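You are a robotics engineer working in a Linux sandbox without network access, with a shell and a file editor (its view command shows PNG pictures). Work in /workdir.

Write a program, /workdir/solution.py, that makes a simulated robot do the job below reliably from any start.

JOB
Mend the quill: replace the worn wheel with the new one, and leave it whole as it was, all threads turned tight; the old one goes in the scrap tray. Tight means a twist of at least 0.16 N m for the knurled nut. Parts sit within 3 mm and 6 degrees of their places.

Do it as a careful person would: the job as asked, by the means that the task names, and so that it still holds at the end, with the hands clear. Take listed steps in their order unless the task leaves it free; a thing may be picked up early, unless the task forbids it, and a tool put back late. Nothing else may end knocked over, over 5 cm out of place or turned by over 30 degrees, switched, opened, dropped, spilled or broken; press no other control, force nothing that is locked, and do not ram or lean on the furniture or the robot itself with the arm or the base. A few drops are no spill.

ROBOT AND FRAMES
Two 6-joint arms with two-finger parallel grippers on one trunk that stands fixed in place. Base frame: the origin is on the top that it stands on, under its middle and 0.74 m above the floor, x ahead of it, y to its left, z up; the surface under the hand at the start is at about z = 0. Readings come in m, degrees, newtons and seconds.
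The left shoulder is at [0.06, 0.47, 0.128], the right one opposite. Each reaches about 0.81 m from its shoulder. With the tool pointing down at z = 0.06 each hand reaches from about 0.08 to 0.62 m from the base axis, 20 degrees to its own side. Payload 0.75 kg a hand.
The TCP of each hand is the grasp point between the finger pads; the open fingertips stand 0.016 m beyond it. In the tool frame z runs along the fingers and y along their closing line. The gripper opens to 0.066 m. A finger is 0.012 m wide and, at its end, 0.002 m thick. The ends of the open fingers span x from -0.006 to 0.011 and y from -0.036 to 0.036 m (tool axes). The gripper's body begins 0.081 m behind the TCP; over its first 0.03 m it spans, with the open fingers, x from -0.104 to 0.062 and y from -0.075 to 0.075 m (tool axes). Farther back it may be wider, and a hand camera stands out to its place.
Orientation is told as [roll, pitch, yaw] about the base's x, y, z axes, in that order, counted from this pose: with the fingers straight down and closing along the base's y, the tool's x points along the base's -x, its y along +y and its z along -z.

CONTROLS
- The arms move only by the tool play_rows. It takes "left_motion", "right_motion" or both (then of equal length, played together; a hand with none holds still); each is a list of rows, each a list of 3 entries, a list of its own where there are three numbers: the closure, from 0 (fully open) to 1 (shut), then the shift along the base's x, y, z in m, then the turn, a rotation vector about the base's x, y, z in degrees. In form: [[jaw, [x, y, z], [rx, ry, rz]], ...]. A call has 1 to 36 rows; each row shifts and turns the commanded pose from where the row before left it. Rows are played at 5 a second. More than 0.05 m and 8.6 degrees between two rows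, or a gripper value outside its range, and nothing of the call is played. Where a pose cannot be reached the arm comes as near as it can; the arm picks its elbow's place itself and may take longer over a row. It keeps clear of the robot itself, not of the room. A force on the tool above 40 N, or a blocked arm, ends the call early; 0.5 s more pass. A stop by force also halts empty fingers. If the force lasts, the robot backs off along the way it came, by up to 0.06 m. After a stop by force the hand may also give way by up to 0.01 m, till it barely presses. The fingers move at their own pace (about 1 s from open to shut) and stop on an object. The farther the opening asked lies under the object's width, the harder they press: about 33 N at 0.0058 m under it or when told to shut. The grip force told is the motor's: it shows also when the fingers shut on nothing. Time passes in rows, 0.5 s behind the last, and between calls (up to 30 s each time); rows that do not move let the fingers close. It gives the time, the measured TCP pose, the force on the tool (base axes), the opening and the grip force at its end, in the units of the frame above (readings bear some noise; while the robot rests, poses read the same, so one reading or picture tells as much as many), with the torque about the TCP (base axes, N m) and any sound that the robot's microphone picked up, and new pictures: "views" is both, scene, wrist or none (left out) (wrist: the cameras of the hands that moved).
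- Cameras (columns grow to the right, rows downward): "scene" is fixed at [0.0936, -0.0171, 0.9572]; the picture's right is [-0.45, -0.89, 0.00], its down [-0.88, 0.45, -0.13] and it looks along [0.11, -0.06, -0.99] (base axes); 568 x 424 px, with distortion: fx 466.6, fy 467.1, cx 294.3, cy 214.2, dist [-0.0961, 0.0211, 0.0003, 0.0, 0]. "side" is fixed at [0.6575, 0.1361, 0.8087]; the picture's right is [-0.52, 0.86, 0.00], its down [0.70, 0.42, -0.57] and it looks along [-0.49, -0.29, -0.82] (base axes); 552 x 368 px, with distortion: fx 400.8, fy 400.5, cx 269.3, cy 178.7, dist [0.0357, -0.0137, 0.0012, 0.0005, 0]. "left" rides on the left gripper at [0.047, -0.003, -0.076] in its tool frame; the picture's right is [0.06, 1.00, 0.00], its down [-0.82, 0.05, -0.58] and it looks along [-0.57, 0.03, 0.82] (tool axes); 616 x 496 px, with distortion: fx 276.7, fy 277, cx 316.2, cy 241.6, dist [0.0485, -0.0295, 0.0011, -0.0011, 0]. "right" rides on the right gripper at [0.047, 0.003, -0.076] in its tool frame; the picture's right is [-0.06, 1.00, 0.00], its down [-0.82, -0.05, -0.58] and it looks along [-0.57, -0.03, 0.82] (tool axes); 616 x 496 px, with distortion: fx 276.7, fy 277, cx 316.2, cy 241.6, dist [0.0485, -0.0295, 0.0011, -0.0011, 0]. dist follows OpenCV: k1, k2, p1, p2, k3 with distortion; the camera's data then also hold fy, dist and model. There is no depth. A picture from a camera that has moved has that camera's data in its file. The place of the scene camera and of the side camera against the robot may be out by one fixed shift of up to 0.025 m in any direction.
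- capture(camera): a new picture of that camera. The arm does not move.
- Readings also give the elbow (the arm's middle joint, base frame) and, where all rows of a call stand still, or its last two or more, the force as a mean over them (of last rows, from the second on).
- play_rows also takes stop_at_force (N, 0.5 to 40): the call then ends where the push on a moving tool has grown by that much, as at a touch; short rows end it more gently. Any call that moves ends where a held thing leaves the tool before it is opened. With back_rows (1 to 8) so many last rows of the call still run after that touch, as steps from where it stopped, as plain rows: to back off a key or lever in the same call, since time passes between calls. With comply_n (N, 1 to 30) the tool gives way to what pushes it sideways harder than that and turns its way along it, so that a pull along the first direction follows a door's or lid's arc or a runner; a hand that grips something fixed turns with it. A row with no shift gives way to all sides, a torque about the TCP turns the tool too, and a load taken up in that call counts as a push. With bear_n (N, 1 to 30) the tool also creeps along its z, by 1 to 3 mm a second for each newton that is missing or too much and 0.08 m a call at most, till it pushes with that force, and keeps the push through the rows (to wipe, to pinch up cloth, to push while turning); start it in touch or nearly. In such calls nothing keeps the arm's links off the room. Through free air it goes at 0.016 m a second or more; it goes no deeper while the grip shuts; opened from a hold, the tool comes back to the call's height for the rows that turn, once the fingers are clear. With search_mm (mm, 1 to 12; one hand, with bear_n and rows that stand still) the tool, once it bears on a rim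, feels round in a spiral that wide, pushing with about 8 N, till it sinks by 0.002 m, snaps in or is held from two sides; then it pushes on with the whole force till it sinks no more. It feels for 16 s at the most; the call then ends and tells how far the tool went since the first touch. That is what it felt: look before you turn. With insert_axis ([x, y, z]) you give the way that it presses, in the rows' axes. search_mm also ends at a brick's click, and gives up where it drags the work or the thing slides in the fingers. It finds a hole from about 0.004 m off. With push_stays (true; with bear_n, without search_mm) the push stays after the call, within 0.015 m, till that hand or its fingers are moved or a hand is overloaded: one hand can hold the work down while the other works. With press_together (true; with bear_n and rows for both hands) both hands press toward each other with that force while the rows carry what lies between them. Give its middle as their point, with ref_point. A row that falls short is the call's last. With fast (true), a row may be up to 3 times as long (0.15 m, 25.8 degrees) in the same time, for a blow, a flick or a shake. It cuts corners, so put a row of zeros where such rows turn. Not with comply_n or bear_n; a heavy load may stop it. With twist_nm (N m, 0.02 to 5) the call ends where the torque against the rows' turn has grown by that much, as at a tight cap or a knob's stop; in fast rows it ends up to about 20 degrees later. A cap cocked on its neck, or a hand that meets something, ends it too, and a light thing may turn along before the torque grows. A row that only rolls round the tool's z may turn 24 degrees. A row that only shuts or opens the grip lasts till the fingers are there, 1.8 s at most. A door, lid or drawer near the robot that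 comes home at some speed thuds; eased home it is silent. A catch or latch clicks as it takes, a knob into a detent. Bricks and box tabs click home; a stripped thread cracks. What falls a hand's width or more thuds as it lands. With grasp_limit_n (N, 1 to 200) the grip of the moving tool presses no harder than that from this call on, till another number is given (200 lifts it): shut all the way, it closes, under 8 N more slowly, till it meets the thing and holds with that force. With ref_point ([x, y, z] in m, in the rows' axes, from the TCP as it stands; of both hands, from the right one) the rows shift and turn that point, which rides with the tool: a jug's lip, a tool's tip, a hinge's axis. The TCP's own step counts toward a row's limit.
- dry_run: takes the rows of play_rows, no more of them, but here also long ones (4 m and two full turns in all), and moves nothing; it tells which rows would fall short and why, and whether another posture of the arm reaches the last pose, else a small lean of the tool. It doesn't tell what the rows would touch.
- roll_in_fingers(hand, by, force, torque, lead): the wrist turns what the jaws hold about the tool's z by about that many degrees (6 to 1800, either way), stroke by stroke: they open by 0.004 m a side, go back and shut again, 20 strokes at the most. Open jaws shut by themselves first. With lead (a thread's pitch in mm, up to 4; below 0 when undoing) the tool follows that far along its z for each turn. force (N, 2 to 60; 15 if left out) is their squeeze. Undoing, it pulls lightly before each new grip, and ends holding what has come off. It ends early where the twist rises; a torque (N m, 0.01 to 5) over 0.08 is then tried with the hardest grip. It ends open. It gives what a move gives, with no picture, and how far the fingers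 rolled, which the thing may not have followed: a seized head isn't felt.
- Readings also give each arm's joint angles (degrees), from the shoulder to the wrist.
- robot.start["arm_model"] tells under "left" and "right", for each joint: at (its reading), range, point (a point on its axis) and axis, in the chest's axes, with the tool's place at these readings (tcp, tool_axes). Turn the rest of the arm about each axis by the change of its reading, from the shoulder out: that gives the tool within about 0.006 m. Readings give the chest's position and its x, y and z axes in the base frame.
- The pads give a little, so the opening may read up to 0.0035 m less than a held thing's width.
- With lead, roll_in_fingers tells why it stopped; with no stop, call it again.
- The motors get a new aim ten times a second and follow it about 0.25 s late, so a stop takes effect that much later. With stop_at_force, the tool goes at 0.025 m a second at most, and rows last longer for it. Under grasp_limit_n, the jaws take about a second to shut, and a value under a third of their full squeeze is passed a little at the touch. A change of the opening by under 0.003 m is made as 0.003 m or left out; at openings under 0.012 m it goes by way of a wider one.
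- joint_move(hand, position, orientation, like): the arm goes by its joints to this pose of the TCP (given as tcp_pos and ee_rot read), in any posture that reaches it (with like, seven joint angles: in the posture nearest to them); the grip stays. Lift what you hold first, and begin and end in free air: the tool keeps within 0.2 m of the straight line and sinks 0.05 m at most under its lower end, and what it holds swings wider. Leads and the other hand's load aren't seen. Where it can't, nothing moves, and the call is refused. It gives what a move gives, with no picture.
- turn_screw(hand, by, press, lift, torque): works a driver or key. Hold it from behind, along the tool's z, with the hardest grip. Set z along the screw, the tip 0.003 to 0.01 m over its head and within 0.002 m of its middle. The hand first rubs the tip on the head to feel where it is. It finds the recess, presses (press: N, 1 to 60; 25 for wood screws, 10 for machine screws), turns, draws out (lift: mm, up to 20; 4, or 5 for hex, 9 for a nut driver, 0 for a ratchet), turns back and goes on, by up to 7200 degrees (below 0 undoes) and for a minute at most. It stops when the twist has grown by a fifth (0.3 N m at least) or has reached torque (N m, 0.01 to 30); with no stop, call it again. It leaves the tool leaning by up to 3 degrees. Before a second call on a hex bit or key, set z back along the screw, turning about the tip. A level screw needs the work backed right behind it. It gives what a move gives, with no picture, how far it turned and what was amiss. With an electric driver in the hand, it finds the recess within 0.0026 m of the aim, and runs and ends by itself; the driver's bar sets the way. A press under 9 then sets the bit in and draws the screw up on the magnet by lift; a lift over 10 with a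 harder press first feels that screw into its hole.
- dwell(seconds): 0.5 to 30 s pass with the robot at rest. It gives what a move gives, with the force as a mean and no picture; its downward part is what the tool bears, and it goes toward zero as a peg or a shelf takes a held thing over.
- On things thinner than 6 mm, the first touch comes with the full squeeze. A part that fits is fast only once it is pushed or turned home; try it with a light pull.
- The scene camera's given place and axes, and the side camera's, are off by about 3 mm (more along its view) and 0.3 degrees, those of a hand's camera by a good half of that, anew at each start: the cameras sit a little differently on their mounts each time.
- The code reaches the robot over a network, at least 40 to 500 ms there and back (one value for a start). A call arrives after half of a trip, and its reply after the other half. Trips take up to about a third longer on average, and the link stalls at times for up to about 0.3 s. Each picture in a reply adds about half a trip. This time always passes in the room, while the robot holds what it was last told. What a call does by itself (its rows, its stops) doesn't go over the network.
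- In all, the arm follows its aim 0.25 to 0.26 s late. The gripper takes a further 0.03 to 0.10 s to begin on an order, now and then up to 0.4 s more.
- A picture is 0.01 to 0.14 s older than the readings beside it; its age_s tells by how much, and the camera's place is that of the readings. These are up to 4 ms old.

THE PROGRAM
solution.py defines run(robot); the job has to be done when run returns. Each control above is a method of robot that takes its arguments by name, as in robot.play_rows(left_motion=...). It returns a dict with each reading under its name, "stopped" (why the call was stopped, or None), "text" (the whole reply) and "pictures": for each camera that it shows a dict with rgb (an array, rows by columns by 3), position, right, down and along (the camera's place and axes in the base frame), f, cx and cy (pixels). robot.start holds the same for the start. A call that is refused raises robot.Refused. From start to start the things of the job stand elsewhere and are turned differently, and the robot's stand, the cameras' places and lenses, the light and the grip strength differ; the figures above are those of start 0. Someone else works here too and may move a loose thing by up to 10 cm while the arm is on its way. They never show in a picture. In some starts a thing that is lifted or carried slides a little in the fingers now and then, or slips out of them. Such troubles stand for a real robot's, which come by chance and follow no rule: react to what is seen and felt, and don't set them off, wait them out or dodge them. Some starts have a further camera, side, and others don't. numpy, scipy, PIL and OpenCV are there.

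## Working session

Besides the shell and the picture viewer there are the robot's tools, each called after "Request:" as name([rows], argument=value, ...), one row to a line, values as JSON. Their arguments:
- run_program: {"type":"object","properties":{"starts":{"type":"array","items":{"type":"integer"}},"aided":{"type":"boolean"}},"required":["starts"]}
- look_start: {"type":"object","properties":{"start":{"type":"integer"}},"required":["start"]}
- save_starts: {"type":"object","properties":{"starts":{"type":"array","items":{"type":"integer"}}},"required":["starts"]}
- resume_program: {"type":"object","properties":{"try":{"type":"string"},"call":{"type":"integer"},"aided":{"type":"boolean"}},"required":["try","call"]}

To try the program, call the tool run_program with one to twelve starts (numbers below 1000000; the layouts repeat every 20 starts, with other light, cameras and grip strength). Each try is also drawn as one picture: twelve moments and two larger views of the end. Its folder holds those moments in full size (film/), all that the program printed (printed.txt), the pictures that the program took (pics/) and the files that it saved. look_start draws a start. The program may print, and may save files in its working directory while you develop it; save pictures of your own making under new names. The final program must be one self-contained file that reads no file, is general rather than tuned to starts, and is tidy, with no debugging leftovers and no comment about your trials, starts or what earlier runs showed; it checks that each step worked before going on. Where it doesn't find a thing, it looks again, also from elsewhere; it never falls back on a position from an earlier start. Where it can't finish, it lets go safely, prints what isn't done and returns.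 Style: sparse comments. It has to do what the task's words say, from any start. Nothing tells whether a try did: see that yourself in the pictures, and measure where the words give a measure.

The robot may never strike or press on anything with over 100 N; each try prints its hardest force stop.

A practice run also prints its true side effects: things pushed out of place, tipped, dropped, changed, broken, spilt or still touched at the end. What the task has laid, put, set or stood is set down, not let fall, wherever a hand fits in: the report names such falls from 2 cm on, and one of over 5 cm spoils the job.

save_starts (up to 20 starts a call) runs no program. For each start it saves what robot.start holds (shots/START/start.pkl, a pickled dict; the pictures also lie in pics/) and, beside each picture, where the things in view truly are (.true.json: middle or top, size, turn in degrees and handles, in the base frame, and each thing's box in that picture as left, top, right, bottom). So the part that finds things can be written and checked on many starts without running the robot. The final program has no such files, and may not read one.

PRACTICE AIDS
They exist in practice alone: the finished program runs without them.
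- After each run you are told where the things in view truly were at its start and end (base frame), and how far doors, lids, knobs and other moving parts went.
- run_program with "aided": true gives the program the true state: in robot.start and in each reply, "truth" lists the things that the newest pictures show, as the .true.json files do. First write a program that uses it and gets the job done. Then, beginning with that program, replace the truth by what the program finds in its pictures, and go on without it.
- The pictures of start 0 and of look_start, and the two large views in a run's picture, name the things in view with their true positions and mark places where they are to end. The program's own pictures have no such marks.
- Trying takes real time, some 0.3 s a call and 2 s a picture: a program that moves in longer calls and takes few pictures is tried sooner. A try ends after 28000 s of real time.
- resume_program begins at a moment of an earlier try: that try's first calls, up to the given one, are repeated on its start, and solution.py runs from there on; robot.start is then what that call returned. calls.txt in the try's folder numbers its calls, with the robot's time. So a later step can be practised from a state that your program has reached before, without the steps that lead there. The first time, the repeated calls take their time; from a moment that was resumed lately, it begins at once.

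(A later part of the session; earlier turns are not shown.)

```bash
cd /workdir; cat dev/build.sh; wc -l dev/src/*.py
```

```text
#!/bin/bash
cd /workdir/dev; cat src/*.py $1 > ../solution.py
   76 dev/src/a_base.py
  222 dev/src/b_view.py
   52 dev/src/c_quill.py
  167 dev/src/d_parts.py
  261 dev/src/e_arm.py
  209 dev/src/f_bench.py
  548 dev/src/g_job.py
 1535 total
```

```bash
cd /workdir/dev/src; cat a_base.py b_view.py c_quill.py
```

```text
"""Replace the worn wheel of the grinding quill.

Each arm's joints are calibrated against the quill's base plate with the hand camera. The arm nearer
to the quill strips and rebuilds it; the arm nearer to the scrap tray takes the worn wheel there.
"""
import itertools
from functools import cached_property

import cv2
import numpy as np
from numpy.linalg import inv, norm
from scipy.ndimage import map_coordinates
from scipy.spatial import KDTree
from scipy.spatial.transform import Rotation

UP = np.array([0.0, 0.0, 1.0])
DOWNWARD = np.diag([-1.0, 1.0, -1.0])
DEG = np.pi / 180
BENCH_MIDDLE, BENCH_HALF = np.array([0.32, 0.0]), np.array([0.26, 0.5])


class Trouble(Exception):
    """The job cannot be finished."""


class Setback(Exception):
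    """A step did not work and has to be tried again."""


def frame(rotation=np.eye(3), place=(0, 0, 0)):
    pose = np.eye(4)
    pose[:3, :3], pose[:3, 3] = rotation, place
    return pose


def spin(vector):
    return Rotation.from_rotvec(vector).as_matrix()


def apply(pose, points):
    return np.asarray(points) @ pose[:3, :3].T + pose[:3, 3]


def nudged(pose, step):
    """The pose shifted by step[:3] and turned about its own origin by step[3:]."""
    return frame(spin(step[3:]) @ pose[:3, :3], pose[:3, 3] + step[:3])


def raised(pose, height):
    return frame(pose[:3, :3], pose[:3, 3] + UP * height)


def gap(start, end):
    """The step that nudges start into end."""
    return np.r_[end[:3, 3] - start[:3, 3], Rotation.from_matrix(end[:3, :3] @ start[:3, :3].T).as_rotvec()]


def hand_pose(xy, z, yaw, lean=0.0):
    """Fingers down, or leaning out toward the heading yaw, in which the hand camera looks."""
    return frame(spin(UP * yaw) @ spin([0, -lean, 0]) @ DOWNWARD, [xy[0], xy[1], z])


def along(axis, place):
    """A pose whose z runs along this axis."""
    side = np.cross(axis, np.eye(3)[np.abs(axis).argmin()])
    side /= norm(side)
    return frame(np.c_[np.cross(side, axis), side, axis], place)


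def heading(angle):
    return np.array([np.cos(angle), np.sin(angle)])


def bearing(vector):
    return np.arctan2(vector[1], vector[0])


# ---------------------------------------------------------------- pictures

class View:
    """A picture with its lens and its camera's pose."""

    def __init__(self, picture, gains=1.0):
        self.rgb = np.float32(np.asarray(picture["rgb"]) * gains)
        self.focal = np.array([picture["f"], picture.get("fy", picture["f"])])
        self.centre = np.array([picture["cx"], picture["cy"]])
        self.dist = np.array(picture.get("dist", np.zeros(5)), float)
        axes = np.array([picture["right"], picture["down"], picture["along"]], float).T
        self.pose = frame(Rotation.from_matrix(axes).as_matrix(), picture["position"])
        self.channels = {}

    def project(self, points):
        local = apply(inv(self.pose), points)
        flat = np.clip(local[..., :2] / np.maximum(local[..., 2:], 1e-3), -1.3, 1.3)
        x, y = flat[..., 0], flat[..., 1]
        k1, k2, p1, p2, k3 = self.dist
        r = x * x + y * y
        gain = 1 + r * (k1 + r * (k2 + r * k3))
        bent = [x * gain + 2 * p1 * x * y + p2 * (r + 2 * x * x), y * gain + p1 * (r + 2 * y * y) + 2 * p2 * x * y]
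        return np.stack(bent, -1) * self.focal + self.centre

    def inside(self, pixels, margin=2):
        return ((pixels >= margin) & (pixels <= np.array(self.rgb.shape[1::-1]) - 1 - margin)).all(-1)

    def channel(self, name):
        if name not in self.channels:
            self.channels[name] = np.ascontiguousarray(CHANNELS[name](*np.moveaxis(self.rgb, 2, 0)), np.float32)
        return self.channels[name]

    def tints(self):
        """Lightness, blueness and redness on a log scale, so that light and colour cast only shift them."""
        r, g, b = np.moveaxis(np.log(self.rgb + 12), 2, 0)
        return np.dstack([(r + g + b) / 3, b - (r + g) / 2, r - g])

    def balance(self):
        """The gains that give the bench's top, the commonest middling colour where it lies, its plain look."""
        grid = grid_about(BENCH_MIDDLE, BENCH_HALF * 0.8, 0.012)
        tints, shown = self.plan(cv2.blur(self.tints(), (5, 5)), grid, 0)
        alike = (np.abs(tints[shown][:, None] - tints[shown]) < [0.3, 0.08, 0.05]).all(2)
        likely = np.exp(-0.5 * norm((tints[shown] - WOOD) / [0.45, 0.3, 0.3], axis=1) ** 2)
        return WOOD_RGB / np.median(self.plan(self.rgb, grid, 0)[0][shown][alike[(alike.sum(1) * likely).argmax()]], 0)

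    @cached_property
    def shades(self):
        """The tints against those of the bench's top."""
        tints = self.tints()[::4, ::4].reshape(-1, 3)
        wood = np.median(np.vstack([tints[(np.abs(tints - WOOD) < [0.7, 0.2, 0.12]).all(1)], WOOD]), 0)
        return np.float32(cv2.GaussianBlur(self.tints(), (0, 0), 0.9) - wood)

    def shades_at(self, pixels):
        spots = np.float32(pixels).reshape(len(pixels), -1, 2)
        return cv2.remap(self.shades, spots, None, cv2.INTER_LINEAR, borderMode=cv2.BORDER_REPLICATE).reshape(*pixels.shape[:-1], 3)

    def sharpness(self, pixels, tangents, reach):
        """How much of an edge runs through these pixels, times the tangents' lengths; below zero where there is none."""
        lengths = norm(tangents, axis=-1) + 1e-6
        across = tangents[..., ::-1] * [1, -1] / lengths[..., None] * reach
        return (np.tanh(contrast(self.shades_at(pixels + across), self.shades_at(pixels - across)) / 0.45) - 0.35) * lengths

    def plan(self, image, grid, z):
        """The image as it would lie on the level z, and which cells it covers."""
        pixels = self.project(np.dstack([grid, np.full(grid.shape[:2], z)])).astype(np.float32)
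        return cv2.remap(image, pixels, None, cv2.INTER_LINEAR, borderMode=cv2.BORDER_REPLICATE), self.inside(pixels, 0)


WOOD, WOOD_RGB = np.array([4.55, -0.42, 0.22]), np.array([110, 86, 60])
CHANNELS = {
    "light": lambda r, g, b: (r + g + b) / 3,
    "dark": lambda r, g, b: -np.minimum(r, 110),
    "gold": lambda r, g, b: np.maximum((r + g) / 2 - 1.8 * b, -40),
    "cool": lambda r, g, b: b - r,
    "warmth": lambda r, g, b: (r - b) / (r + g + b + 30),
}


def contrast(shades, others):
    return norm((shades - others) * [1, 1.5, 1.5], axis=-1)


def likeness(shades, tint):
    return np.exp(-0.5 * (((shades - tint) / [1, 0.2, 0.15]) ** 2).sum(-1))


def grid_about(centre, half, step):
    half = np.broadcast_to(half, 2)
    xs, ys = (np.arange(-round(h / step), round(h / step) + 1) * step + c for c, h in zip(centre, half))
    return np.stack(np.meshgrid(xs, ys, indexing="ij"), -1)


class Edges:
    """Points on a model's edges; the named channel falls from the left of the tangent to its right."""

    def __init__(self, points, tangents, channel, weight=1.0):
        self.points, self.tangents = np.array(points), np.array(tangents)
        self.channel = np.broadcast_to(channel, len(self.points))
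        self.weight = np.broadcast_to(weight, len(self.points))

    def __add__(self, other):
        return Edges(*(np.concatenate([getattr(self, key), getattr(other, key)])
                       for key in ("points", "tangents", "channel", "weight")))

    def __getitem__(self, keep):
        return Edges(self.points[keep], self.tangents[keep], self.channel[keep], self.weight[keep])


def polyline(corners, count, channel, weight=1.0):
    corners = np.array(corners, float)
    sides = np.diff(corners, axis=0)
    shares = (np.arange(count) + 1.0) / (count + 1)
    points = corners[:-1, None] + sides[:, None] * shares[:, None]
    return Edges(points.reshape(-1, 3), np.repeat(sides / norm(sides, axis=1)[:, None], count, 0), channel, weight)


def rectangle(x0, x1, half, z, count, channel, weight=1.0):
    return polyline([(x0, -half, z), (x1, -half, z), (x1, half, z), (x0, half, z), (x0, -half, z)], count, channel, weight)


def circle(radius, z, channel, weight=1.0, count=36, hole=False):
    angles = np.arange(count) * 2 * np.pi / count
    cos, sin = np.cos(angles), np.sin(angles)
    return Edges(np.c_[radius * cos, radius * sin, np.full(count, z)],
                 np.c_[-sin, cos, np.zeros(count)] * (-1 if hole else 1), channel, weight)


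def edge_normals(view, edges, pose):
    pixels = view.project(apply(pose, edges.points))
    along = view.project(apply(pose, edges.points + edges.tangents * 1e-4)) - pixels
    along /= norm(along, axis=1)[:, None] + 1e-12
    return pixels, along[:, ::-1] * [-1, 1]


def nearest_edges(view, edges, pixels, normals, reach):
    """How far along its normal each point finds its steepest edge, and how steep that is."""
    steps = np.arange(-reach - 1.5, reach + 1.51, 0.25)
    across = normals[:, None, None, ::-1] * [1, -1] * np.array([-0.8, 0, 0.8])[:, None]
    spots = pixels[:, None, None] + normals[:, None, None] * steps[:, None, None] + across
    values = np.zeros(spots.shape[:2])
    for name in set(edges.channel):
        some = edges.channel == name
        values[some] = map_coordinates(view.channel(name), [spots[some, ..., 1], spots[some, ..., 0]],
                                       order=1, mode="nearest").mean(2)
    fall, steps = values[:, :-8] - values[:, 8:], steps[4:-4]
    best = fall[:, 2:-2].argmax(1) + 2
    before, peak, after = (fall[np.arange(len(fall)), best + k] for k in (-2, 0, 2))
    offsets = steps[best] + np.clip(0.25 * (before - after) / np.minimum(before - 2 * peak + after, -1e-6), -0.5, 0.5)
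    return offsets, np.where((peak >= before) & (peak >= after), peak, 0)


def fit_edges(view, edges, pose, sigma, reaches, pivot=None):
    """Move a model onto its edges in the view, within the uncertainty sigma of a step about the pivot.

    Gives the new pose, the share of the edges that was found, and the step's information matrix.
    """
    pivot = frame(place=pose[:3, 3] if pivot is None else pivot)
    prior = np.diag(1 / np.maximum(sigma, 1e-7) ** 2)
    step, share, information = np.zeros(6), 0.0, np.zeros((6, 6))

    def moved(by):
        return nudged(pivot, by) @ inv(pivot) @ pose

    for reach in reaches:
        pixels, normals = edge_normals(view, edges, moved(step))
        offsets, steepness = nearest_edges(view, edges, pixels, normals, reach)
        shown = view.inside(pixels)
        trust = shown * edges.weight * np.clip((steepness - 4) / 10, 0, 1)
        slopes = np.stack([((view.project(apply(moved(step + e), edges.points)) - pixels) * normals).sum(1) / 1e-5
                           for e in np.eye(6) * 1e-5], 1)
        change = np.zeros(6)
        for scale in np.geomspace(reach, max(0.4, reach / 5), 6):
            weights = trust / (1 + ((offsets - slopes @ change) / scale) ** 2) ** 2 / 0.4 ** 2
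            information = slopes.T @ (slopes * weights[:, None])
            change = np.linalg.solve(information + prior, slopes.T @ (weights * offsets) - prior @ step)
        step = step + change
        found = (trust > 0.3 * edges.weight) & (np.abs(offsets - slopes @ change) < 0.9)
        share = (found * edges.weight).sum() / max((shown * edges.weight).sum(), 0.4 * edges.weight.sum(), 1e-9)
    return moved(step), share, information


def search_edges(view, edges_at, pose, sigma, steps):
    """Fit a model from the best of these steps from a guess; gives its pose and the share of its edges found."""
    edges = edges_at(pose)
    poses = np.tile(pose, (len(steps), 1, 1))
    poses[:, :3, :3], poses[:, :3, 3] = spin(steps[:, 3:]) @ pose[:3, :3], pose[:3, 3] + steps[:, :3]
    pixels = view.project(edges.points @ poses[:, :3, :3].transpose(0, 2, 1) + poses[:, None, :3, 3])
    normals = edge_normals(view, edges, pose)[1]
    image = cv2.GaussianBlur(view.channel(edges.channel[0]), (0, 0), 1)
    before, after = (map_coordinates(image, (pixels + side * normals).T[::-1], order=1, mode="nearest") for side in (-1, 1))
    scores, fits = np.clip(before - after, -20, 20).sum(0), []
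    while len(fits) < 4 and not (fits and fits[-1][1] > 0.75):
        best = scores.argmax()
        fits.append(fit_edges(view, edges_at(poses[best]), poses[best], sigma, [2.5, 2, 1.5])[:2])
        scores[np.abs(pixels - pixels[best]).max((1, 2)) < 4] = -np.inf
    return max(fits, key=lambda fit: fit[1])


def offsets_grid(*ranges):
    return np.stack(np.meshgrid(*ranges), -1).reshape(-1, len(ranges))


def behind(eye, points, pose, solids):
    """Which points are hidden from the eye by upright cylinders (radius, foot, top) at this pose."""
    eye, points = apply(inv(pose), eye), apply(inv(pose), points)
    hidden = np.zeros(len(points), bool)
    for radius, foot, top in solids:
        for z in np.linspace(foot, top, 7):
            share = (z - eye[2]) / (points[:, 2] - eye[2])
            hidden |= (norm(eye[:2] + (points[:, :2] - eye[:2]) * share[:, None], axis=1) < radius) & (points[:, 2] < z - 0.001)
    return hidden


def peaks(score, count, spacing):
    score, found = score.copy(), []
    for _ in range(count):
        i, j = np.unravel_index(score.argmax(), score.shape)
        found.append((i, j))
        score[max(0, i - spacing):i + spacing + 1, max(0, j - spacing):j + spacing + 1] = -np.inf
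    return found


# ---------------------------------------------------------------- the quill

PLATE_TOP, SHOULDER_TOP, STUD_TOP = 0.008, 0.117, 0.1325
PLATE_HALF, BOLT_AT = np.array([0.05, 0.065]), np.array([0.04, 0.055])
LABEL = (-0.0477, -0.0361, 0.0309)
BODY = [(0.032, 0.008, 0.016), (0.027, 0.016, 0.048), (0.019, 0.048, 0.076), (0.011, 0.076, 0.118)]


def plate_edges():
    edges = rectangle(*LABEL, PLATE_TOP, 7, "light")
    edges += rectangle(-PLATE_HALF[0], *PLATE_HALF, PLATE_TOP, 10, "cool", 0.1)
    for signs in itertools.product((-1, 1), repeat=2):
        corners = [(*(BOLT_AT * signs + 0.0079 * heading(k * np.pi / 3)), 0.0126) for k in range(7)]
        edges += polyline(corners, 3, "light")
    return edges


PLATE = plate_edges()


def find_plate(view, centre, half, yaws, scales=(1.0,), count=1):
    """The likeliest places of the base plate as (score, xy, yaw), best first."""
    step = 0.002
    grid = grid_about(centre, np.add(half, 0.1), step)
    light, shown = view.plan(np.sqrt(view.channel("light")), grid, PLATE_TOP)
    warmth, _ = view.plan(cv2.GaussianBlur(view.channel("warmth"), (0, 0), 1), grid, PLATE_TOP)
    light, warmth = (np.where(shown, image, image[shown].mean() if shown.any() else 0) for image in (light, warmth))
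    spots = light - cv2.blur(light, (13, 13))
    cells = grid_about((0, 0), 0.1, step)
    scores, choices = [], list(itertools.product(yaws, scales))
    for yaw, scale in choices:
        local = cells @ spin(UP * yaw)[:2, :2] / scale
        beyond = (np.abs(local) - PLATE_HALF).max(2)
        bolts = norm(np.abs(local) - BOLT_AT, axis=2) < 0.007
        label = (local[..., 0] > LABEL[0]) & (local[..., 0] < LABEL[1]) & (np.abs(local[..., 1]) < LABEL[2])
        drawn = np.float32(0.6 * (beyond > 0) + bolts + 0.7 * label)
        used = (beyond < 0.014) & (norm(local, axis=2) > 0.034)
        scores.append(correlation(warmth, beyond > 0, used) + correlation(spots, drawn - cv2.blur(drawn, (13, 13)), used))
    scores, middle = np.array(scores), grid[50:-50, 50:-50]
    best = scores.max(0)
    return [(best[cell], middle[cell], choices[scores[(slice(None), *cell)].argmax()][0]) for cell in peaks(best, count, 25)]


def correlation(image, template, used):
    """The normalised correlation of the template's used cells at each place of the image."""
    image, mask = np.float32(image - image.mean()), np.float32(used)
    template = np.float32((template - template[used].mean()) * used)
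    total, squares = (cv2.matchTemplate(layer, mask, cv2.TM_CCORR) for layer in (image, image * image))
    spread = np.maximum(squares - total ** 2 / mask.sum(), 0) + 0.02 * image.var() * mask.sum() + 1e-9
    return cv2.matchTemplate(image, template, cv2.TM_CCORR) / np.sqrt(spread * (template ** 2).sum())
```

```bash
cd /workdir/dev/src; cat d_parts.py e_arm.py
```

```text
# ---------------------------------------------------------------- the loose parts

class Part:
    """A round part. Its pose, or lie, is at the middle of its top, with z along its axis.

    profile runs (radius, z) from the top's hole round to the foot's; zones are rings (inner, outer, tints against
    the bench's); walls are cylinders (radius, top, foot, is a hole) whose outline shows in the channel;
    bite is how far below its top the fingertips take it.
    """

    def __init__(self, name, profile, seat, bite, zones, channel, walls=(), marks=None, either_way=False):
        self.name, self.profile, self.seat, self.bite = name, np.array(profile), seat, bite
        self.zones, self.channel, self.walls, self.marks, self.either_way = zones, channel, walls, marks, either_way
        self.radius, self.height = self.profile[:, 0].max(), -self.profile[:, 1].min()
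        self.waist = self.profile[self.profile[:, 0] == self.radius, 1].mean()

    def middle(self, lie):
        return apply(lie, [0, 0, -self.height / 2])

    def foot(self, lie):
        """The height of the part's lowest point."""
        return lie[2, 3] + (self.profile @ [-norm(lie[:2, 2]), lie[2, 2]]).min()

    def edges(self, eye):
        """What shows of the part from a point in its own frame."""
        found = [] if self.marks is None else [self.marks]
        for radius, top, foot, hole in self.walls:
            for z, facing in ((top, hole), (foot, not hole)):
                if z is not None:
                    rim = circle(radius, z, self.channel, count=48, hole=hole)
                    keep = (rim.points[:, :2] @ eye[:2] > radius ** 2) == facing
                    if hole:
                        other = foot if z == top else top
                        if other is not None:
                            through = eye + (rim.points - eye) * (other - eye[2]) / (z - eye[2])
                            keep &= norm(through[:, :2], axis=1) < radius - 0.0005
                    found.append(rim[keep])
        return sum(found[1:], found[0])

    def spot(self, view, centre, half, in_tray=False, count=1):
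        """The likeliest places of the part by its colours as (score, xy), best first."""
        step, rim = 0.001, self.radius + 0.014
        cells = grid_about((0, 0), rim, step)
        grid = grid_about(centre, np.add(half, rim), step)
        tints, shown = view.plan(view.tints(), grid, TRAY_FLOOR * in_tray + self.height)
        radii = norm(cells, axis=2)
        used, drawn = (radii > self.radius + 0.004) & (radii < rim), np.tile(TRAY_TINTS * in_tray, (*radii.shape, 1))
        for inner, outer, tint in self.zones:
            ring = (radii >= inner) & (radii < outer)
            drawn[ring], used = tint, used | ring
        mask, agreement, spread = np.float32(used), 0, 0
        for k, gain in enumerate((1, 2, 4)):
            image = np.float32((tints[..., k] - tints[..., k].mean()) * gain)
            template = np.float32((drawn[..., k] - drawn[used, k].mean()) * used * gain)
            total, squares = (cv2.matchTemplate(layer, mask, cv2.TM_CCORR) for layer in (image, image * image))
            agreement = agreement + 2 * cv2.matchTemplate(image, template, cv2.TM_CCORR)
            spread = spread + squares - total ** 2 / mask.sum() + (template ** 2).sum()
        score = agreement / spread * (cv2.matchTemplate(np.float32(shown), mask, cv2.TM_CCORR) > 0.8 * mask.sum())
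        edge = len(cells) // 2
        return [(score[i, j], grid[i + edge, j + edge]) for i, j in peaks(score, count, 20)]

    def shows(self, view, top):
        """Whether the part's face has its colour where its top would be."""
        inner, outer, tint = self.zones[1]
        grid = grid_about(top[:2], outer, 0.001)
        radii = norm(grid - top[:2], axis=2)
        face = wood_and_red(view, grid, top[2])[0][(radii > inner) & (radii < outer)]
        return np.median(norm((face - tint) * [1, 3, 4], axis=1)) < 0.6

    def fit(self, view, pose, sigma, steps):
        return search_edges(view, lambda pose: self.edges(apply(inv(pose), view.pose[:3, 3])), pose, sigma, steps)

    def agreement(self, view, middles, axes, reach):
        """How well the part, with each of these middles and axes, explains the colours and edges of a view."""
        distances = norm(view.pose[:3, 3] - middles, axis=1)
        sights = (view.pose[:3, 3] - middles) / distances[:, None]
        sides = np.cross(axes, sights + 1e-6)
        sides /= norm(sides, axis=1)[:, None]
        spokes = heading(np.arange(20) * np.pi / 10).T @ np.stack([sides, np.cross(sides, axes)], 1)
        radii, levels = (self.profile + [0, self.height / 2]).T[:, :, None, None]
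        pixels = view.project(middles[:, None, None] + radii * spokes[:, None] + levels * axes[:, None, None])
        out, up = np.diff(self.profile, axis=0).T[:, :, None]
        facing = out * (sights * axes).sum(1)[:, None, None] - up * (spokes * sights[:, None]).sum(2)[:, None]
        areas = np.maximum(facing, 0) * (radii[1:, 0] + radii[:-1, 0])
        tints = np.array([self.zones[1][2]] + [self.zones[-1][2]] * (len(out) - 1))[:, None]
        within = (likeness(view.shades_at((pixels[:, 1:] + pixels[:, :-1]) / 2), tints) * areas).sum((1, 2)) / areas.sum((1, 2))
        rays, every = heading(np.arange(16) * np.pi / 8), pixels.reshape(len(pixels), -1, 2)
        outline = np.take_along_axis(every, (every @ rays).argmax(1)[..., None], 1)
        around = likeness(view.shades_at(outline + rays.T * (reach + 2)), tints[-1]).mean(1)
        faces = np.pad(facing > 0, ((0, 0), (1, 1), (0, 0)))
        hollow = np.pad(out[:-1] * up[1:] > up[:-1] * out[1:], ((1, 1), (0, 0)))
        shown = np.where(hollow, faces[:, 1:] & faces[:, :-1], faces[:, 1:] | faces[:, :-1])
        rims = (view.sharpness(pixels, np.roll(pixels, 1, 2) - np.roll(pixels, -1, 2), reach) * shown).sum((1, 2)) / 2
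        top, foot = pixels[:, radii.argmax(), ::10], pixels[:, radii.argmax() + 1, ::10]
        flanks = sum(view.sharpness(top + (foot - top) * share, (foot - top) / 3, reach).sum(1) for share in (0.2, 0.5, 0.8))
        return 1.5 * within - 1.2 * around + (rims + flanks) * distances / (2 * np.pi * self.radius * view.focal[0])

    def lie(self, views, guess, spread, known=False):
        """How the part lies near a guess, and how well that agrees with the views; known keeps about the guess's tilt."""
        chance, count, kept = np.random.default_rng(0), 2000, 100
        axes = guess[:3, 2] * known + chance.normal(size=(count, 3)) * (0.02 if known else 1)
        if not known:
            axes[::3, :2] *= 0.02
            axes[1::3, 2] *= 0.02
        middles = self.middle(guess) + chance.uniform(-spread, spread, (count, 3))
        for scale in np.geomspace(1, 0.06, 12):
            axes /= norm(axes, axis=1)[:, None]
            resting = self.radius * norm(axes[:, :2], axis=1) + self.height / 2 * np.abs(axes[:, 2])
            if known:
                scores = -((middles[:, 2] - self.middle(guess)[2]) / 0.02) ** 2 - norm(axes - guess[:3, 2], axis=1) ** 2 * 8
            else:
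                middles[:, 2] = np.clip(middles[:, 2], resting - 0.004, resting + 0.014)
                scores = 0.12 * np.exp(-(axes[:, 2] * norm(axes[:, :2], axis=1) / 0.07) ** 2)
            scores += np.mean([self.agreement(view, middles, axes, 1 + 3 * scale) for view in views], 0)
            best, fresh = np.tile(np.argsort(-scores)[:kept], count // kept), (np.arange(count) >= kept)[:, None]
            middles = middles[best] + chance.normal(size=(count, 3)) * 0.003 * scale * fresh
            axes = axes[best] + chance.normal(size=(count, 3)) * (0.05 if known else 0.25) * scale * fresh
            axes[kept::7] *= 1 if known else -1
        axis = axes[0] * (-1 if self.either_way and axes[0, 2] < 0 and not known else 1)
        return along(axis, middles[0] + axis * self.height / 2), scores.max()


BLOTTER = circle(0.0215, 0, "light") + circle(0.0223, 0, "light", hole=True) + circle(0.0109, 0, "light", 0.5, 24, True)
WHEEL = [(0.0105, 0), (0.0225, 0), (0.028, 0), (0.028, -0.032), (0.0105, -0.032)]
NEW = Part("new wheel", WHEEL, 0.076, 0.018,
           [(0, 0.009, (-1.2, 0.24, 0)), (0.012, 0.021, (0.75, 0.29, -0.19)), (0.024, 0.028, (0.5, 0.25, 0))],
           "light", marks=BLOTTER)
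WORN = Part("worn wheel", WHEEL, 0.076, 0.018,
            [(0, 0.009, (-1.2, 0.34, -0.16)), (0.012, 0.021, (0.32, 0.23, -0.15)), (0.024, 0.028, (0.15, 0.3, -0.15))],
            "light", marks=BLOTTER, either_way=True)
FLANGE = Part("flange", [(0.0105, 0), (0.02, 0), (0.02, -0.01), (0.0105, -0.01)], 0.108, 0.0062,
              [(0, 0.008, (-0.6, 0.12, -0.05)), (0.012, 0.019, (-0.74, 0.36, -0.17))],
              "dark", [(0.0203, -0.0005, -0.0095, False), (0.0105, -0.0005, -0.0095, True)], either_way=True)
NUT = Part("nut", [(0.0066, 0), (0.016, 0), (0.016, -0.0105), (0.0125, -0.0105), (0.0125, -0.015), (0.0066, -0.015)],
           0.118, 0.0085, [(0, 0.005, (-1.3, 0.1, -0.05)), (0.008, 0.015, (-0.35, -0.47, 0))],
           "gold", [(0.0164, -0.0005, -0.0105, False), (0.0066, 0, None, True)])

PARTS = [NEW, WORN, FLANGE, NUT]
TRAY_HALF, TRAY_FLOOR, TRAY_RIM = np.array([0.075, 0.06]), 0.004, 0.026
TRAY_TINTS = np.array([-0.35, -0.12, 0.66])


def wood_and_red(view, grid, z):
    """The tints on the level z against the bench's, which cells show the bench, and which the scrap tray."""
    tints, shown = view.plan(view.shades, grid, z)
    return tints, shown & (np.abs(tints) < [0.7, 0.17, 0.11]).all(2), shown & (tints[..., 2] > 0.33)


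def find_tray(view, centre, half, pull=0.0):
    """The tray's pose and the share of it that shows; whatever is neither wood nor red may hide it.

    pull draws the result toward the centre where the view leaves it open.
    """
    step = 0.002
    grid, cells = grid_about(centre, np.add(half, 0.1), step), grid_about((0, 0), 0.1, step)
    _, wood, red = wood_and_red(view, grid, TRAY_RIM * 0.6)
    wood = cv2.morphologyEx(np.float32(wood), cv2.MORPH_OPEN, np.ones((7, 7)))
    shares, yaws, grid = [], np.arange(0, 180, 4) * DEG, grid[50:-50, 50:-50]
    for yaw in yaws:
        inside = (np.abs(cells @ spin(UP * yaw)[:2, :2]) < TRAY_HALF).all(2)
        shares.append(cv2.matchTemplate(red - wood, np.float32(inside), cv2.TM_CCORR) / inside.sum())
    score = np.max(shares, 0) - pull * norm(grid - centre, axis=2)
    xy = grid[score >= score.max() - 0.005].mean(0)
    return frame(spin(UP * yaws[np.max(shares, (1, 2)).argmax()]), [*xy, 0]), np.max(shares)


# ---------------------------------------------------------------- the arms

JOINTS, BORNE = [0, 1, 3, 4, 5, 6], 16
SLACK = np.array([0.2, 1.0, 0.45, 0.12, 0.2, 0.2]) * DEG
JITTER = np.array([0.07, 0.15, 0.12, 0.06, 0.08, 0.08]) * DEG
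OFFSET_SIGMA = np.r_[[3 * DEG] * 6, 0.015, 0.015, 0.004]
DRIFT_SIGMA = np.r_[[0.001] * 3, [0.15 * DEG] * 3]
NOISE_SIGMA = np.r_[[0.0002] * 3, [0.04 * DEG] * 3]
FINGER = np.array([[0.0132, 0.0408, 0], [0.0102, 0.033, 0.0161], [-0.0002, 0.033, 0.0161], [-0.0049, 0.033, -0.0117]])
FULL_OPENING, TIP, WRIST, REACH, CRUISE = 0.066, 0.016, 0.2, 0.588, 0.18


class Arm:
    """One arm. Poses are true ones: the readings corrected by what the hand camera has seen of the quill."""

    def __init__(self, robot, side):
        self.robot, self.side = robot, side
        model = robot.start["arm_model"][side]
        chest = np.array(robot.start["chest position"])
        self.axes = [np.divide(model["axis"][j], norm(model["axis"][j])) for j in JOINTS]
        self.pivots = np.array(model["point"])[JOINTS] + chest
        self.rest = np.array(model["at"])[JOINTS] * DEG
        self.limits = np.array(model["range"])[JOINTS] * DEG
        self.tool = frame(Rotation.from_matrix(np.transpose(model["tool_axes"])).as_matrix(), model["tcp"] + chest)
        self.offsets, self.sightings, self.drift = np.zeros(9), [], []
        self.lag, self.unspent, self.jaw, self.aimed = np.zeros(6), np.zeros(6), 0.0, -UP
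        self.held, self.grasp, self.width = None, None, 0.0
        self.note(robot.start)
        view = View(robot.start["pictures"][side])
        self.gains, self.mount, self.mount_share = view.balance(), inv(self.read) @ view.pose, 0.6
        self.find_fingers(view)

    def note(self, reply):
        def value(name):
            return np.array(reply[f"{self.side}_{name}"], float)

        self.joints = value("joint angles")[JOINTS] * DEG
        self.read = frame(Rotation.from_euler("xyz", value("ee_rot"), degrees=True).as_matrix() @ DOWNWARD, value("tcp_pos"))
        self.opening, self.force, self.torque = float(value("opening")), value("force"), value("wrist_torque")
        self.reply = reply

    def chain(self, joints):
        """The tool's pose and Jacobian at these joint angles."""
        carried, axes, pivots = np.eye(4), [], []
        for axis, pivot, angle in zip(self.axes, self.pivots, joints - self.rest):
            axes.append(carried[:3, :3] @ axis)
            pivots.append(apply(carried, pivot))
            turn = cv2.Rodrigues(axis * angle)[0]
            carried = carried @ frame(turn, pivot - turn @ pivot)
        pose = carried @ self.tool
        return pose, np.c_[np.cross(axes, pose[:3, 3] - np.array(pivots)), axes].T

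    def modelled(self, joints, read):
        pose = self.chain(joints + self.offsets[:6])[0] @ inv(self.chain(joints)[0]) @ read
        pose[:3, 3] += self.offsets[6:]
        return pose

    @staticmethod
    def kinship(a, b):
        step = gap(a, b)
        return np.exp(-0.5 * (norm(step[:3]) / 0.07) ** 2 - 0.5 * (norm(step[3:]) / 0.8) ** 2)

    @property
    def pose(self):
        drift = sum((self.kinship(self.read, read) * share for read, share in self.drift), np.zeros(6))
        return nudged(self.modelled(self.joints, self.read), drift)

    def learn(self, seen, information):
        """Take in a sighting of the tool's true pose: fit the joints' offsets, and what is left as a local drift."""
        self.sightings.append((self.joints, self.read, seen, inv(information + np.eye(6)) + np.diag(NOISE_SIGMA ** 2)))
        reads = [sighting[1] for sighting in self.sightings]
        spread = np.kron([[self.kinship(a, b) for a in reads] for b in reads], np.diag(DRIFT_SIGMA ** 2))
        for k, sighting in enumerate(self.sightings):
            spread[6 * k:6 * k + 6, 6 * k:6 * k + 6] += sighting[3]
        weights, prior = inv(spread), np.diag(OFFSET_SIGMA ** -2)

        def misses():
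            return np.concatenate([gap(self.modelled(joints, read), true) for joints, read, true, _ in self.sightings])

        for _ in range(3):
            slopes = np.vstack([np.c_[self.chain(s[0] + self.offsets[:6])[1], np.eye(6, 3)] for s in self.sightings])
            self.offsets = self.offsets + np.linalg.solve(slopes.T @ weights @ slopes + prior,
                                                          slopes.T @ weights @ misses() - prior @ self.offsets)
        self.drift = list(zip(reads, (weights @ misses()).reshape(-1, 6) * DRIFT_SIGMA ** 2))

    def solve(self, target, joints):
        """Joint angles near the given ones for a true pose, and by how much they miss it."""
        goal = self.chain(self.joints + self.offsets[:6])[0]
        goal = nudged(goal, gap(self.pose, target))
        scale = np.r_[1, 1, 1, 0.2, 0.2, 0.2]
        for _ in range(25):
            pose, jacobian = self.chain(joints + self.offsets[:6])
            miss, jacobian = gap(pose, goal) * scale, jacobian * scale[:, None]
            if norm(miss) < 2e-5:
                break
            change = np.linalg.solve(jacobian.T @ jacobian + 1e-5 * np.eye(6), jacobian.T @ miss)
            joints = np.clip(joints + change / max(1, np.abs(change).max() / 0.3), *(self.limits + [4 * DEG, -4 * DEG]).T)
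        return joints, norm(miss)

    def reaches(self, xy, z, yaw, lean):
        """Whether the arm gets to this pose, and up from it to where it travels."""
        joints, facing = self.rest, self.facing(xy)
        if self.span(hand_pose(xy, CRUISE, yaw, lean)) > REACH:
            return False
        for share, height in ((0, z), (0.5, z), (1, z), (1, CRUISE)):
            joints, miss = self.solve(hand_pose(xy, height, facing + (yaw - facing) * share, lean * share), joints)
            if share == 1 and miss > 0.001:
                return False
        return True

    @property
    def lean(self):
        """The hand's lean at which the held part is upright."""
        return np.arctan2(-self.grasp[0, 2], -self.grasp[2, 2]) * (abs(self.grasp[1, 2]) < 0.7)

    def facing(self, xy):
        return bearing(xy[:2] - self.pivots[1, :2] - self.offsets[6:8])

    def span(self, pose):
        """How far the wrist is from the shoulder."""
        return norm(pose[:3, 3] - WRIST * pose[:3, 2] - self.pivots[1] - self.offsets[6:])

    def posture(self, pose):
        """A pose as x, y, z, yaw and lean, the yaw within half a turn of the arm's own heading."""
        facing = self.facing(pose[:3, 3])
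        yaw = facing + (bearing(pose[:3, 1]) - np.pi / 2 - facing + np.pi) % (2 * np.pi) - np.pi
        return np.r_[pose[:3, 3], yaw, np.arcsin(pose[:2, 2] @ heading(yaw))]

    def call(self, name, **arguments):
        self.note(getattr(self.robot, name)(**arguments))
        if self.held and self.opening < self.width - 0.005:
            part, self.held = self.held, None
            raise Setback(f"the {part.name} slipped out of the fingers")
        return self.reply

    def send(self, steps, **options):
        """Play steps of the commanded pose, and keep track of the axis that the wrist rolls about."""
        for first in range(0, len(steps), 36):
            some = steps[first:first + 36]
            rows = [[self.jaw, step[:3].tolist(), (step[3:] / DEG).tolist()] for step in some]
            if self.call("play_rows", **{f"{self.side}_motion": rows}, **options)["stopped"]:
                if "torque" not in self.reply["stopped"]:
                    self.lag, self.aimed = np.zeros(6), self.read[:3, 2]
                return False
            for step in some:
                self.aimed = spin(step[3:]) @ self.aimed
        return True

    def play(self, aims, rest=0, **options):
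        """Lead the motors' aim through these joint angles."""
        poses = [self.chain(aim)[0] for aim in [self.joints + self.lag, *aims]]
        steps = []
        for step in map(gap, poses, poses[1:]):
            parts = int(max(norm(step[:3]) / 0.049, norm(step[3:]) / (8.4 * DEG))) + 1
            steps += [step / parts] * parts
        if not self.send(steps + [np.zeros(6)] * rest, **options):
            return False
        self.lag = np.clip(aims[-1] - self.joints, -SLACK, SLACK)
        self.unspent = aims[-1] - self.joints - self.lag
        return True

    def relax(self):
        self.play([self.joints])

    @property
    def twist(self):
        """The last joint's angle, counter-clockwise from above."""
        return self.joints[5] * np.sign(self.chain(self.joints)[1][5, 5])

    def roll_to(self, twist, pace=23 * DEG, rise=0.0, **options):
        """Turn the last joint alone."""
        angle = twist - self.twist
        count = int(abs(angle) / pace) + 1
        return self.send([np.r_[UP * rise, -self.aimed * angle] / count] * count, **options)

    def move(self, *targets, pace=0.03, **options):
        """Go straight from pose to pose, with each joint's aim ahead by what its friction holds back."""
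        joints, lag, aims = self.joints, self.lag, []
        for start, target in zip((self.pose, *targets), targets):
            step = gap(start, target)
            count = int(max(norm(step[:3]) / pace, norm(step[3:]) / (8 * DEG))) + 1
            for share in np.arange(1, count + 1) / count:
                after = self.solve(nudged(start, step * share), joints)[0]
                urge = np.minimum(np.abs(after - joints) * count / (0.3 * DEG), 1)
                joints, lag = after, lag + (np.sign(after - joints) * SLACK - lag) * urge
                aims.append(joints + lag)
        far = np.abs(joints - self.joints).max() > 5 * DEG
        arrived = self.play(aims, **options)
        if arrived and far:
            self.lag = lag
        return arrived

    def lower(self, target, step=0.003, stay=False):
        """Go down to a pose in short steps, or until something bears the tool; gives what is left of the way.

        The push that has built up by then is taken back, unless it is to stay.
        """
        left, strain, refused = self.pose[2, 3] - target[2, 3], np.zeros(6), 0.0
        for _ in range(int(left / step) + 8):
            if left < 0.0007 or refused > max(0.006, 1.5 * step):
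                break
            wanted = min(step, left)
            if not self.move(raised(target, left - wanted), pace=0.003):
                return self.pose[2, 3] - target[2, 3]
            sunk = left - (self.pose[2, 3] - target[2, 3])
            left -= sunk
            refused, strain = (refused + wanted - sunk, strain + self.unspent) if sunk < wanted / 3 else (0.0, self.unspent)
            if self.force[2] > BORNE:
                refused = np.inf
        if refused:
            self.lag = self.lag + strain
            if not stay:
                self.relax()
        return left

    def settle(self, target, across=0.0005, along=0.001, tilt=0.4 * DEG, tries=8):
        """Work the tool onto a nearby pose, each time with the few joints that bring it nearest."""
        allowed = np.r_[across, across, along, tilt, tilt, 3 * tilt]
        for _ in range(tries):
            miss = gap(self.pose, target) / allowed
            if max(norm(miss[:2]), abs(miss[2]), norm(miss[3:5]), abs(miss[5])) < 1:
                return True
            jacobian = self.chain(self.joints + self.offsets[:6])[1] / allowed[:, None]
            options = []
            for used in map(np.array, itertools.product((False, True), repeat=6)):
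                if used.any():
                    change, some = np.zeros(6), jacobian[:, used]
                    change[used] = np.linalg.solve(some.T @ some + np.eye(used.sum()) / (2 * DEG) ** 2, some.T @ miss)
                    options.append((norm(miss - jacobian @ change) ** 2 + ((some * JITTER[used]) ** 2).sum() * 0.5, change))
            change = min(options, key=lambda option: option[0])[1]
            if not self.play([self.joints + change + np.sign(change) * SLACK], rest=1):
                break
            if self.force[2] > BORNE:
                self.lag = self.lag + self.unspent
                break
        return False

    def grip(self, width, **options):
        self.jaw = float(np.clip(1 - width / FULL_OPENING, 0, 1))
        self.call("play_rows", **{f"{self.side}_motion": [[self.jaw, [0, 0, 0], [0, 0, 0]]] * 2}, **options)
        return self.opening

    def look(self):
        """A picture from the hand camera at its true place."""
        reply = self.call("play_rows", **{f"{self.side}_motion": [[self.jaw, [0, 0, 0], [0, 0, 0]]]}, views="wrist")
        view = View(reply["pictures"][self.side], self.gains)
        view.pose = self.pose @ self.mount
        return view

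    def find_fingers(self, view):
        """Correct the camera's place on the hand by the outline of the open fingers, until that is well known."""
        if self.mount_share < 0.9 and self.opening > FULL_OPENING - 0.0005:
            tool, view.pose = view.pose @ inv(self.mount), self.mount
            edges = polyline(FINGER[::-1] * [1, -1, 1], 8, "dark") + polyline(FINGER, 8, "dark")
            steps = offsets_grid(*[np.arange(-6, 7) * 0.001] * 3, [0], [0], [0])
            found, share = search_edges(view, lambda _: edges, np.eye(4), np.r_[[0.003] * 3, 0, 0, 0], steps)
            if share > self.mount_share:
                self.mount, self.mount_share = inv(found) @ self.mount, share
            view.pose = tool @ self.mount
```

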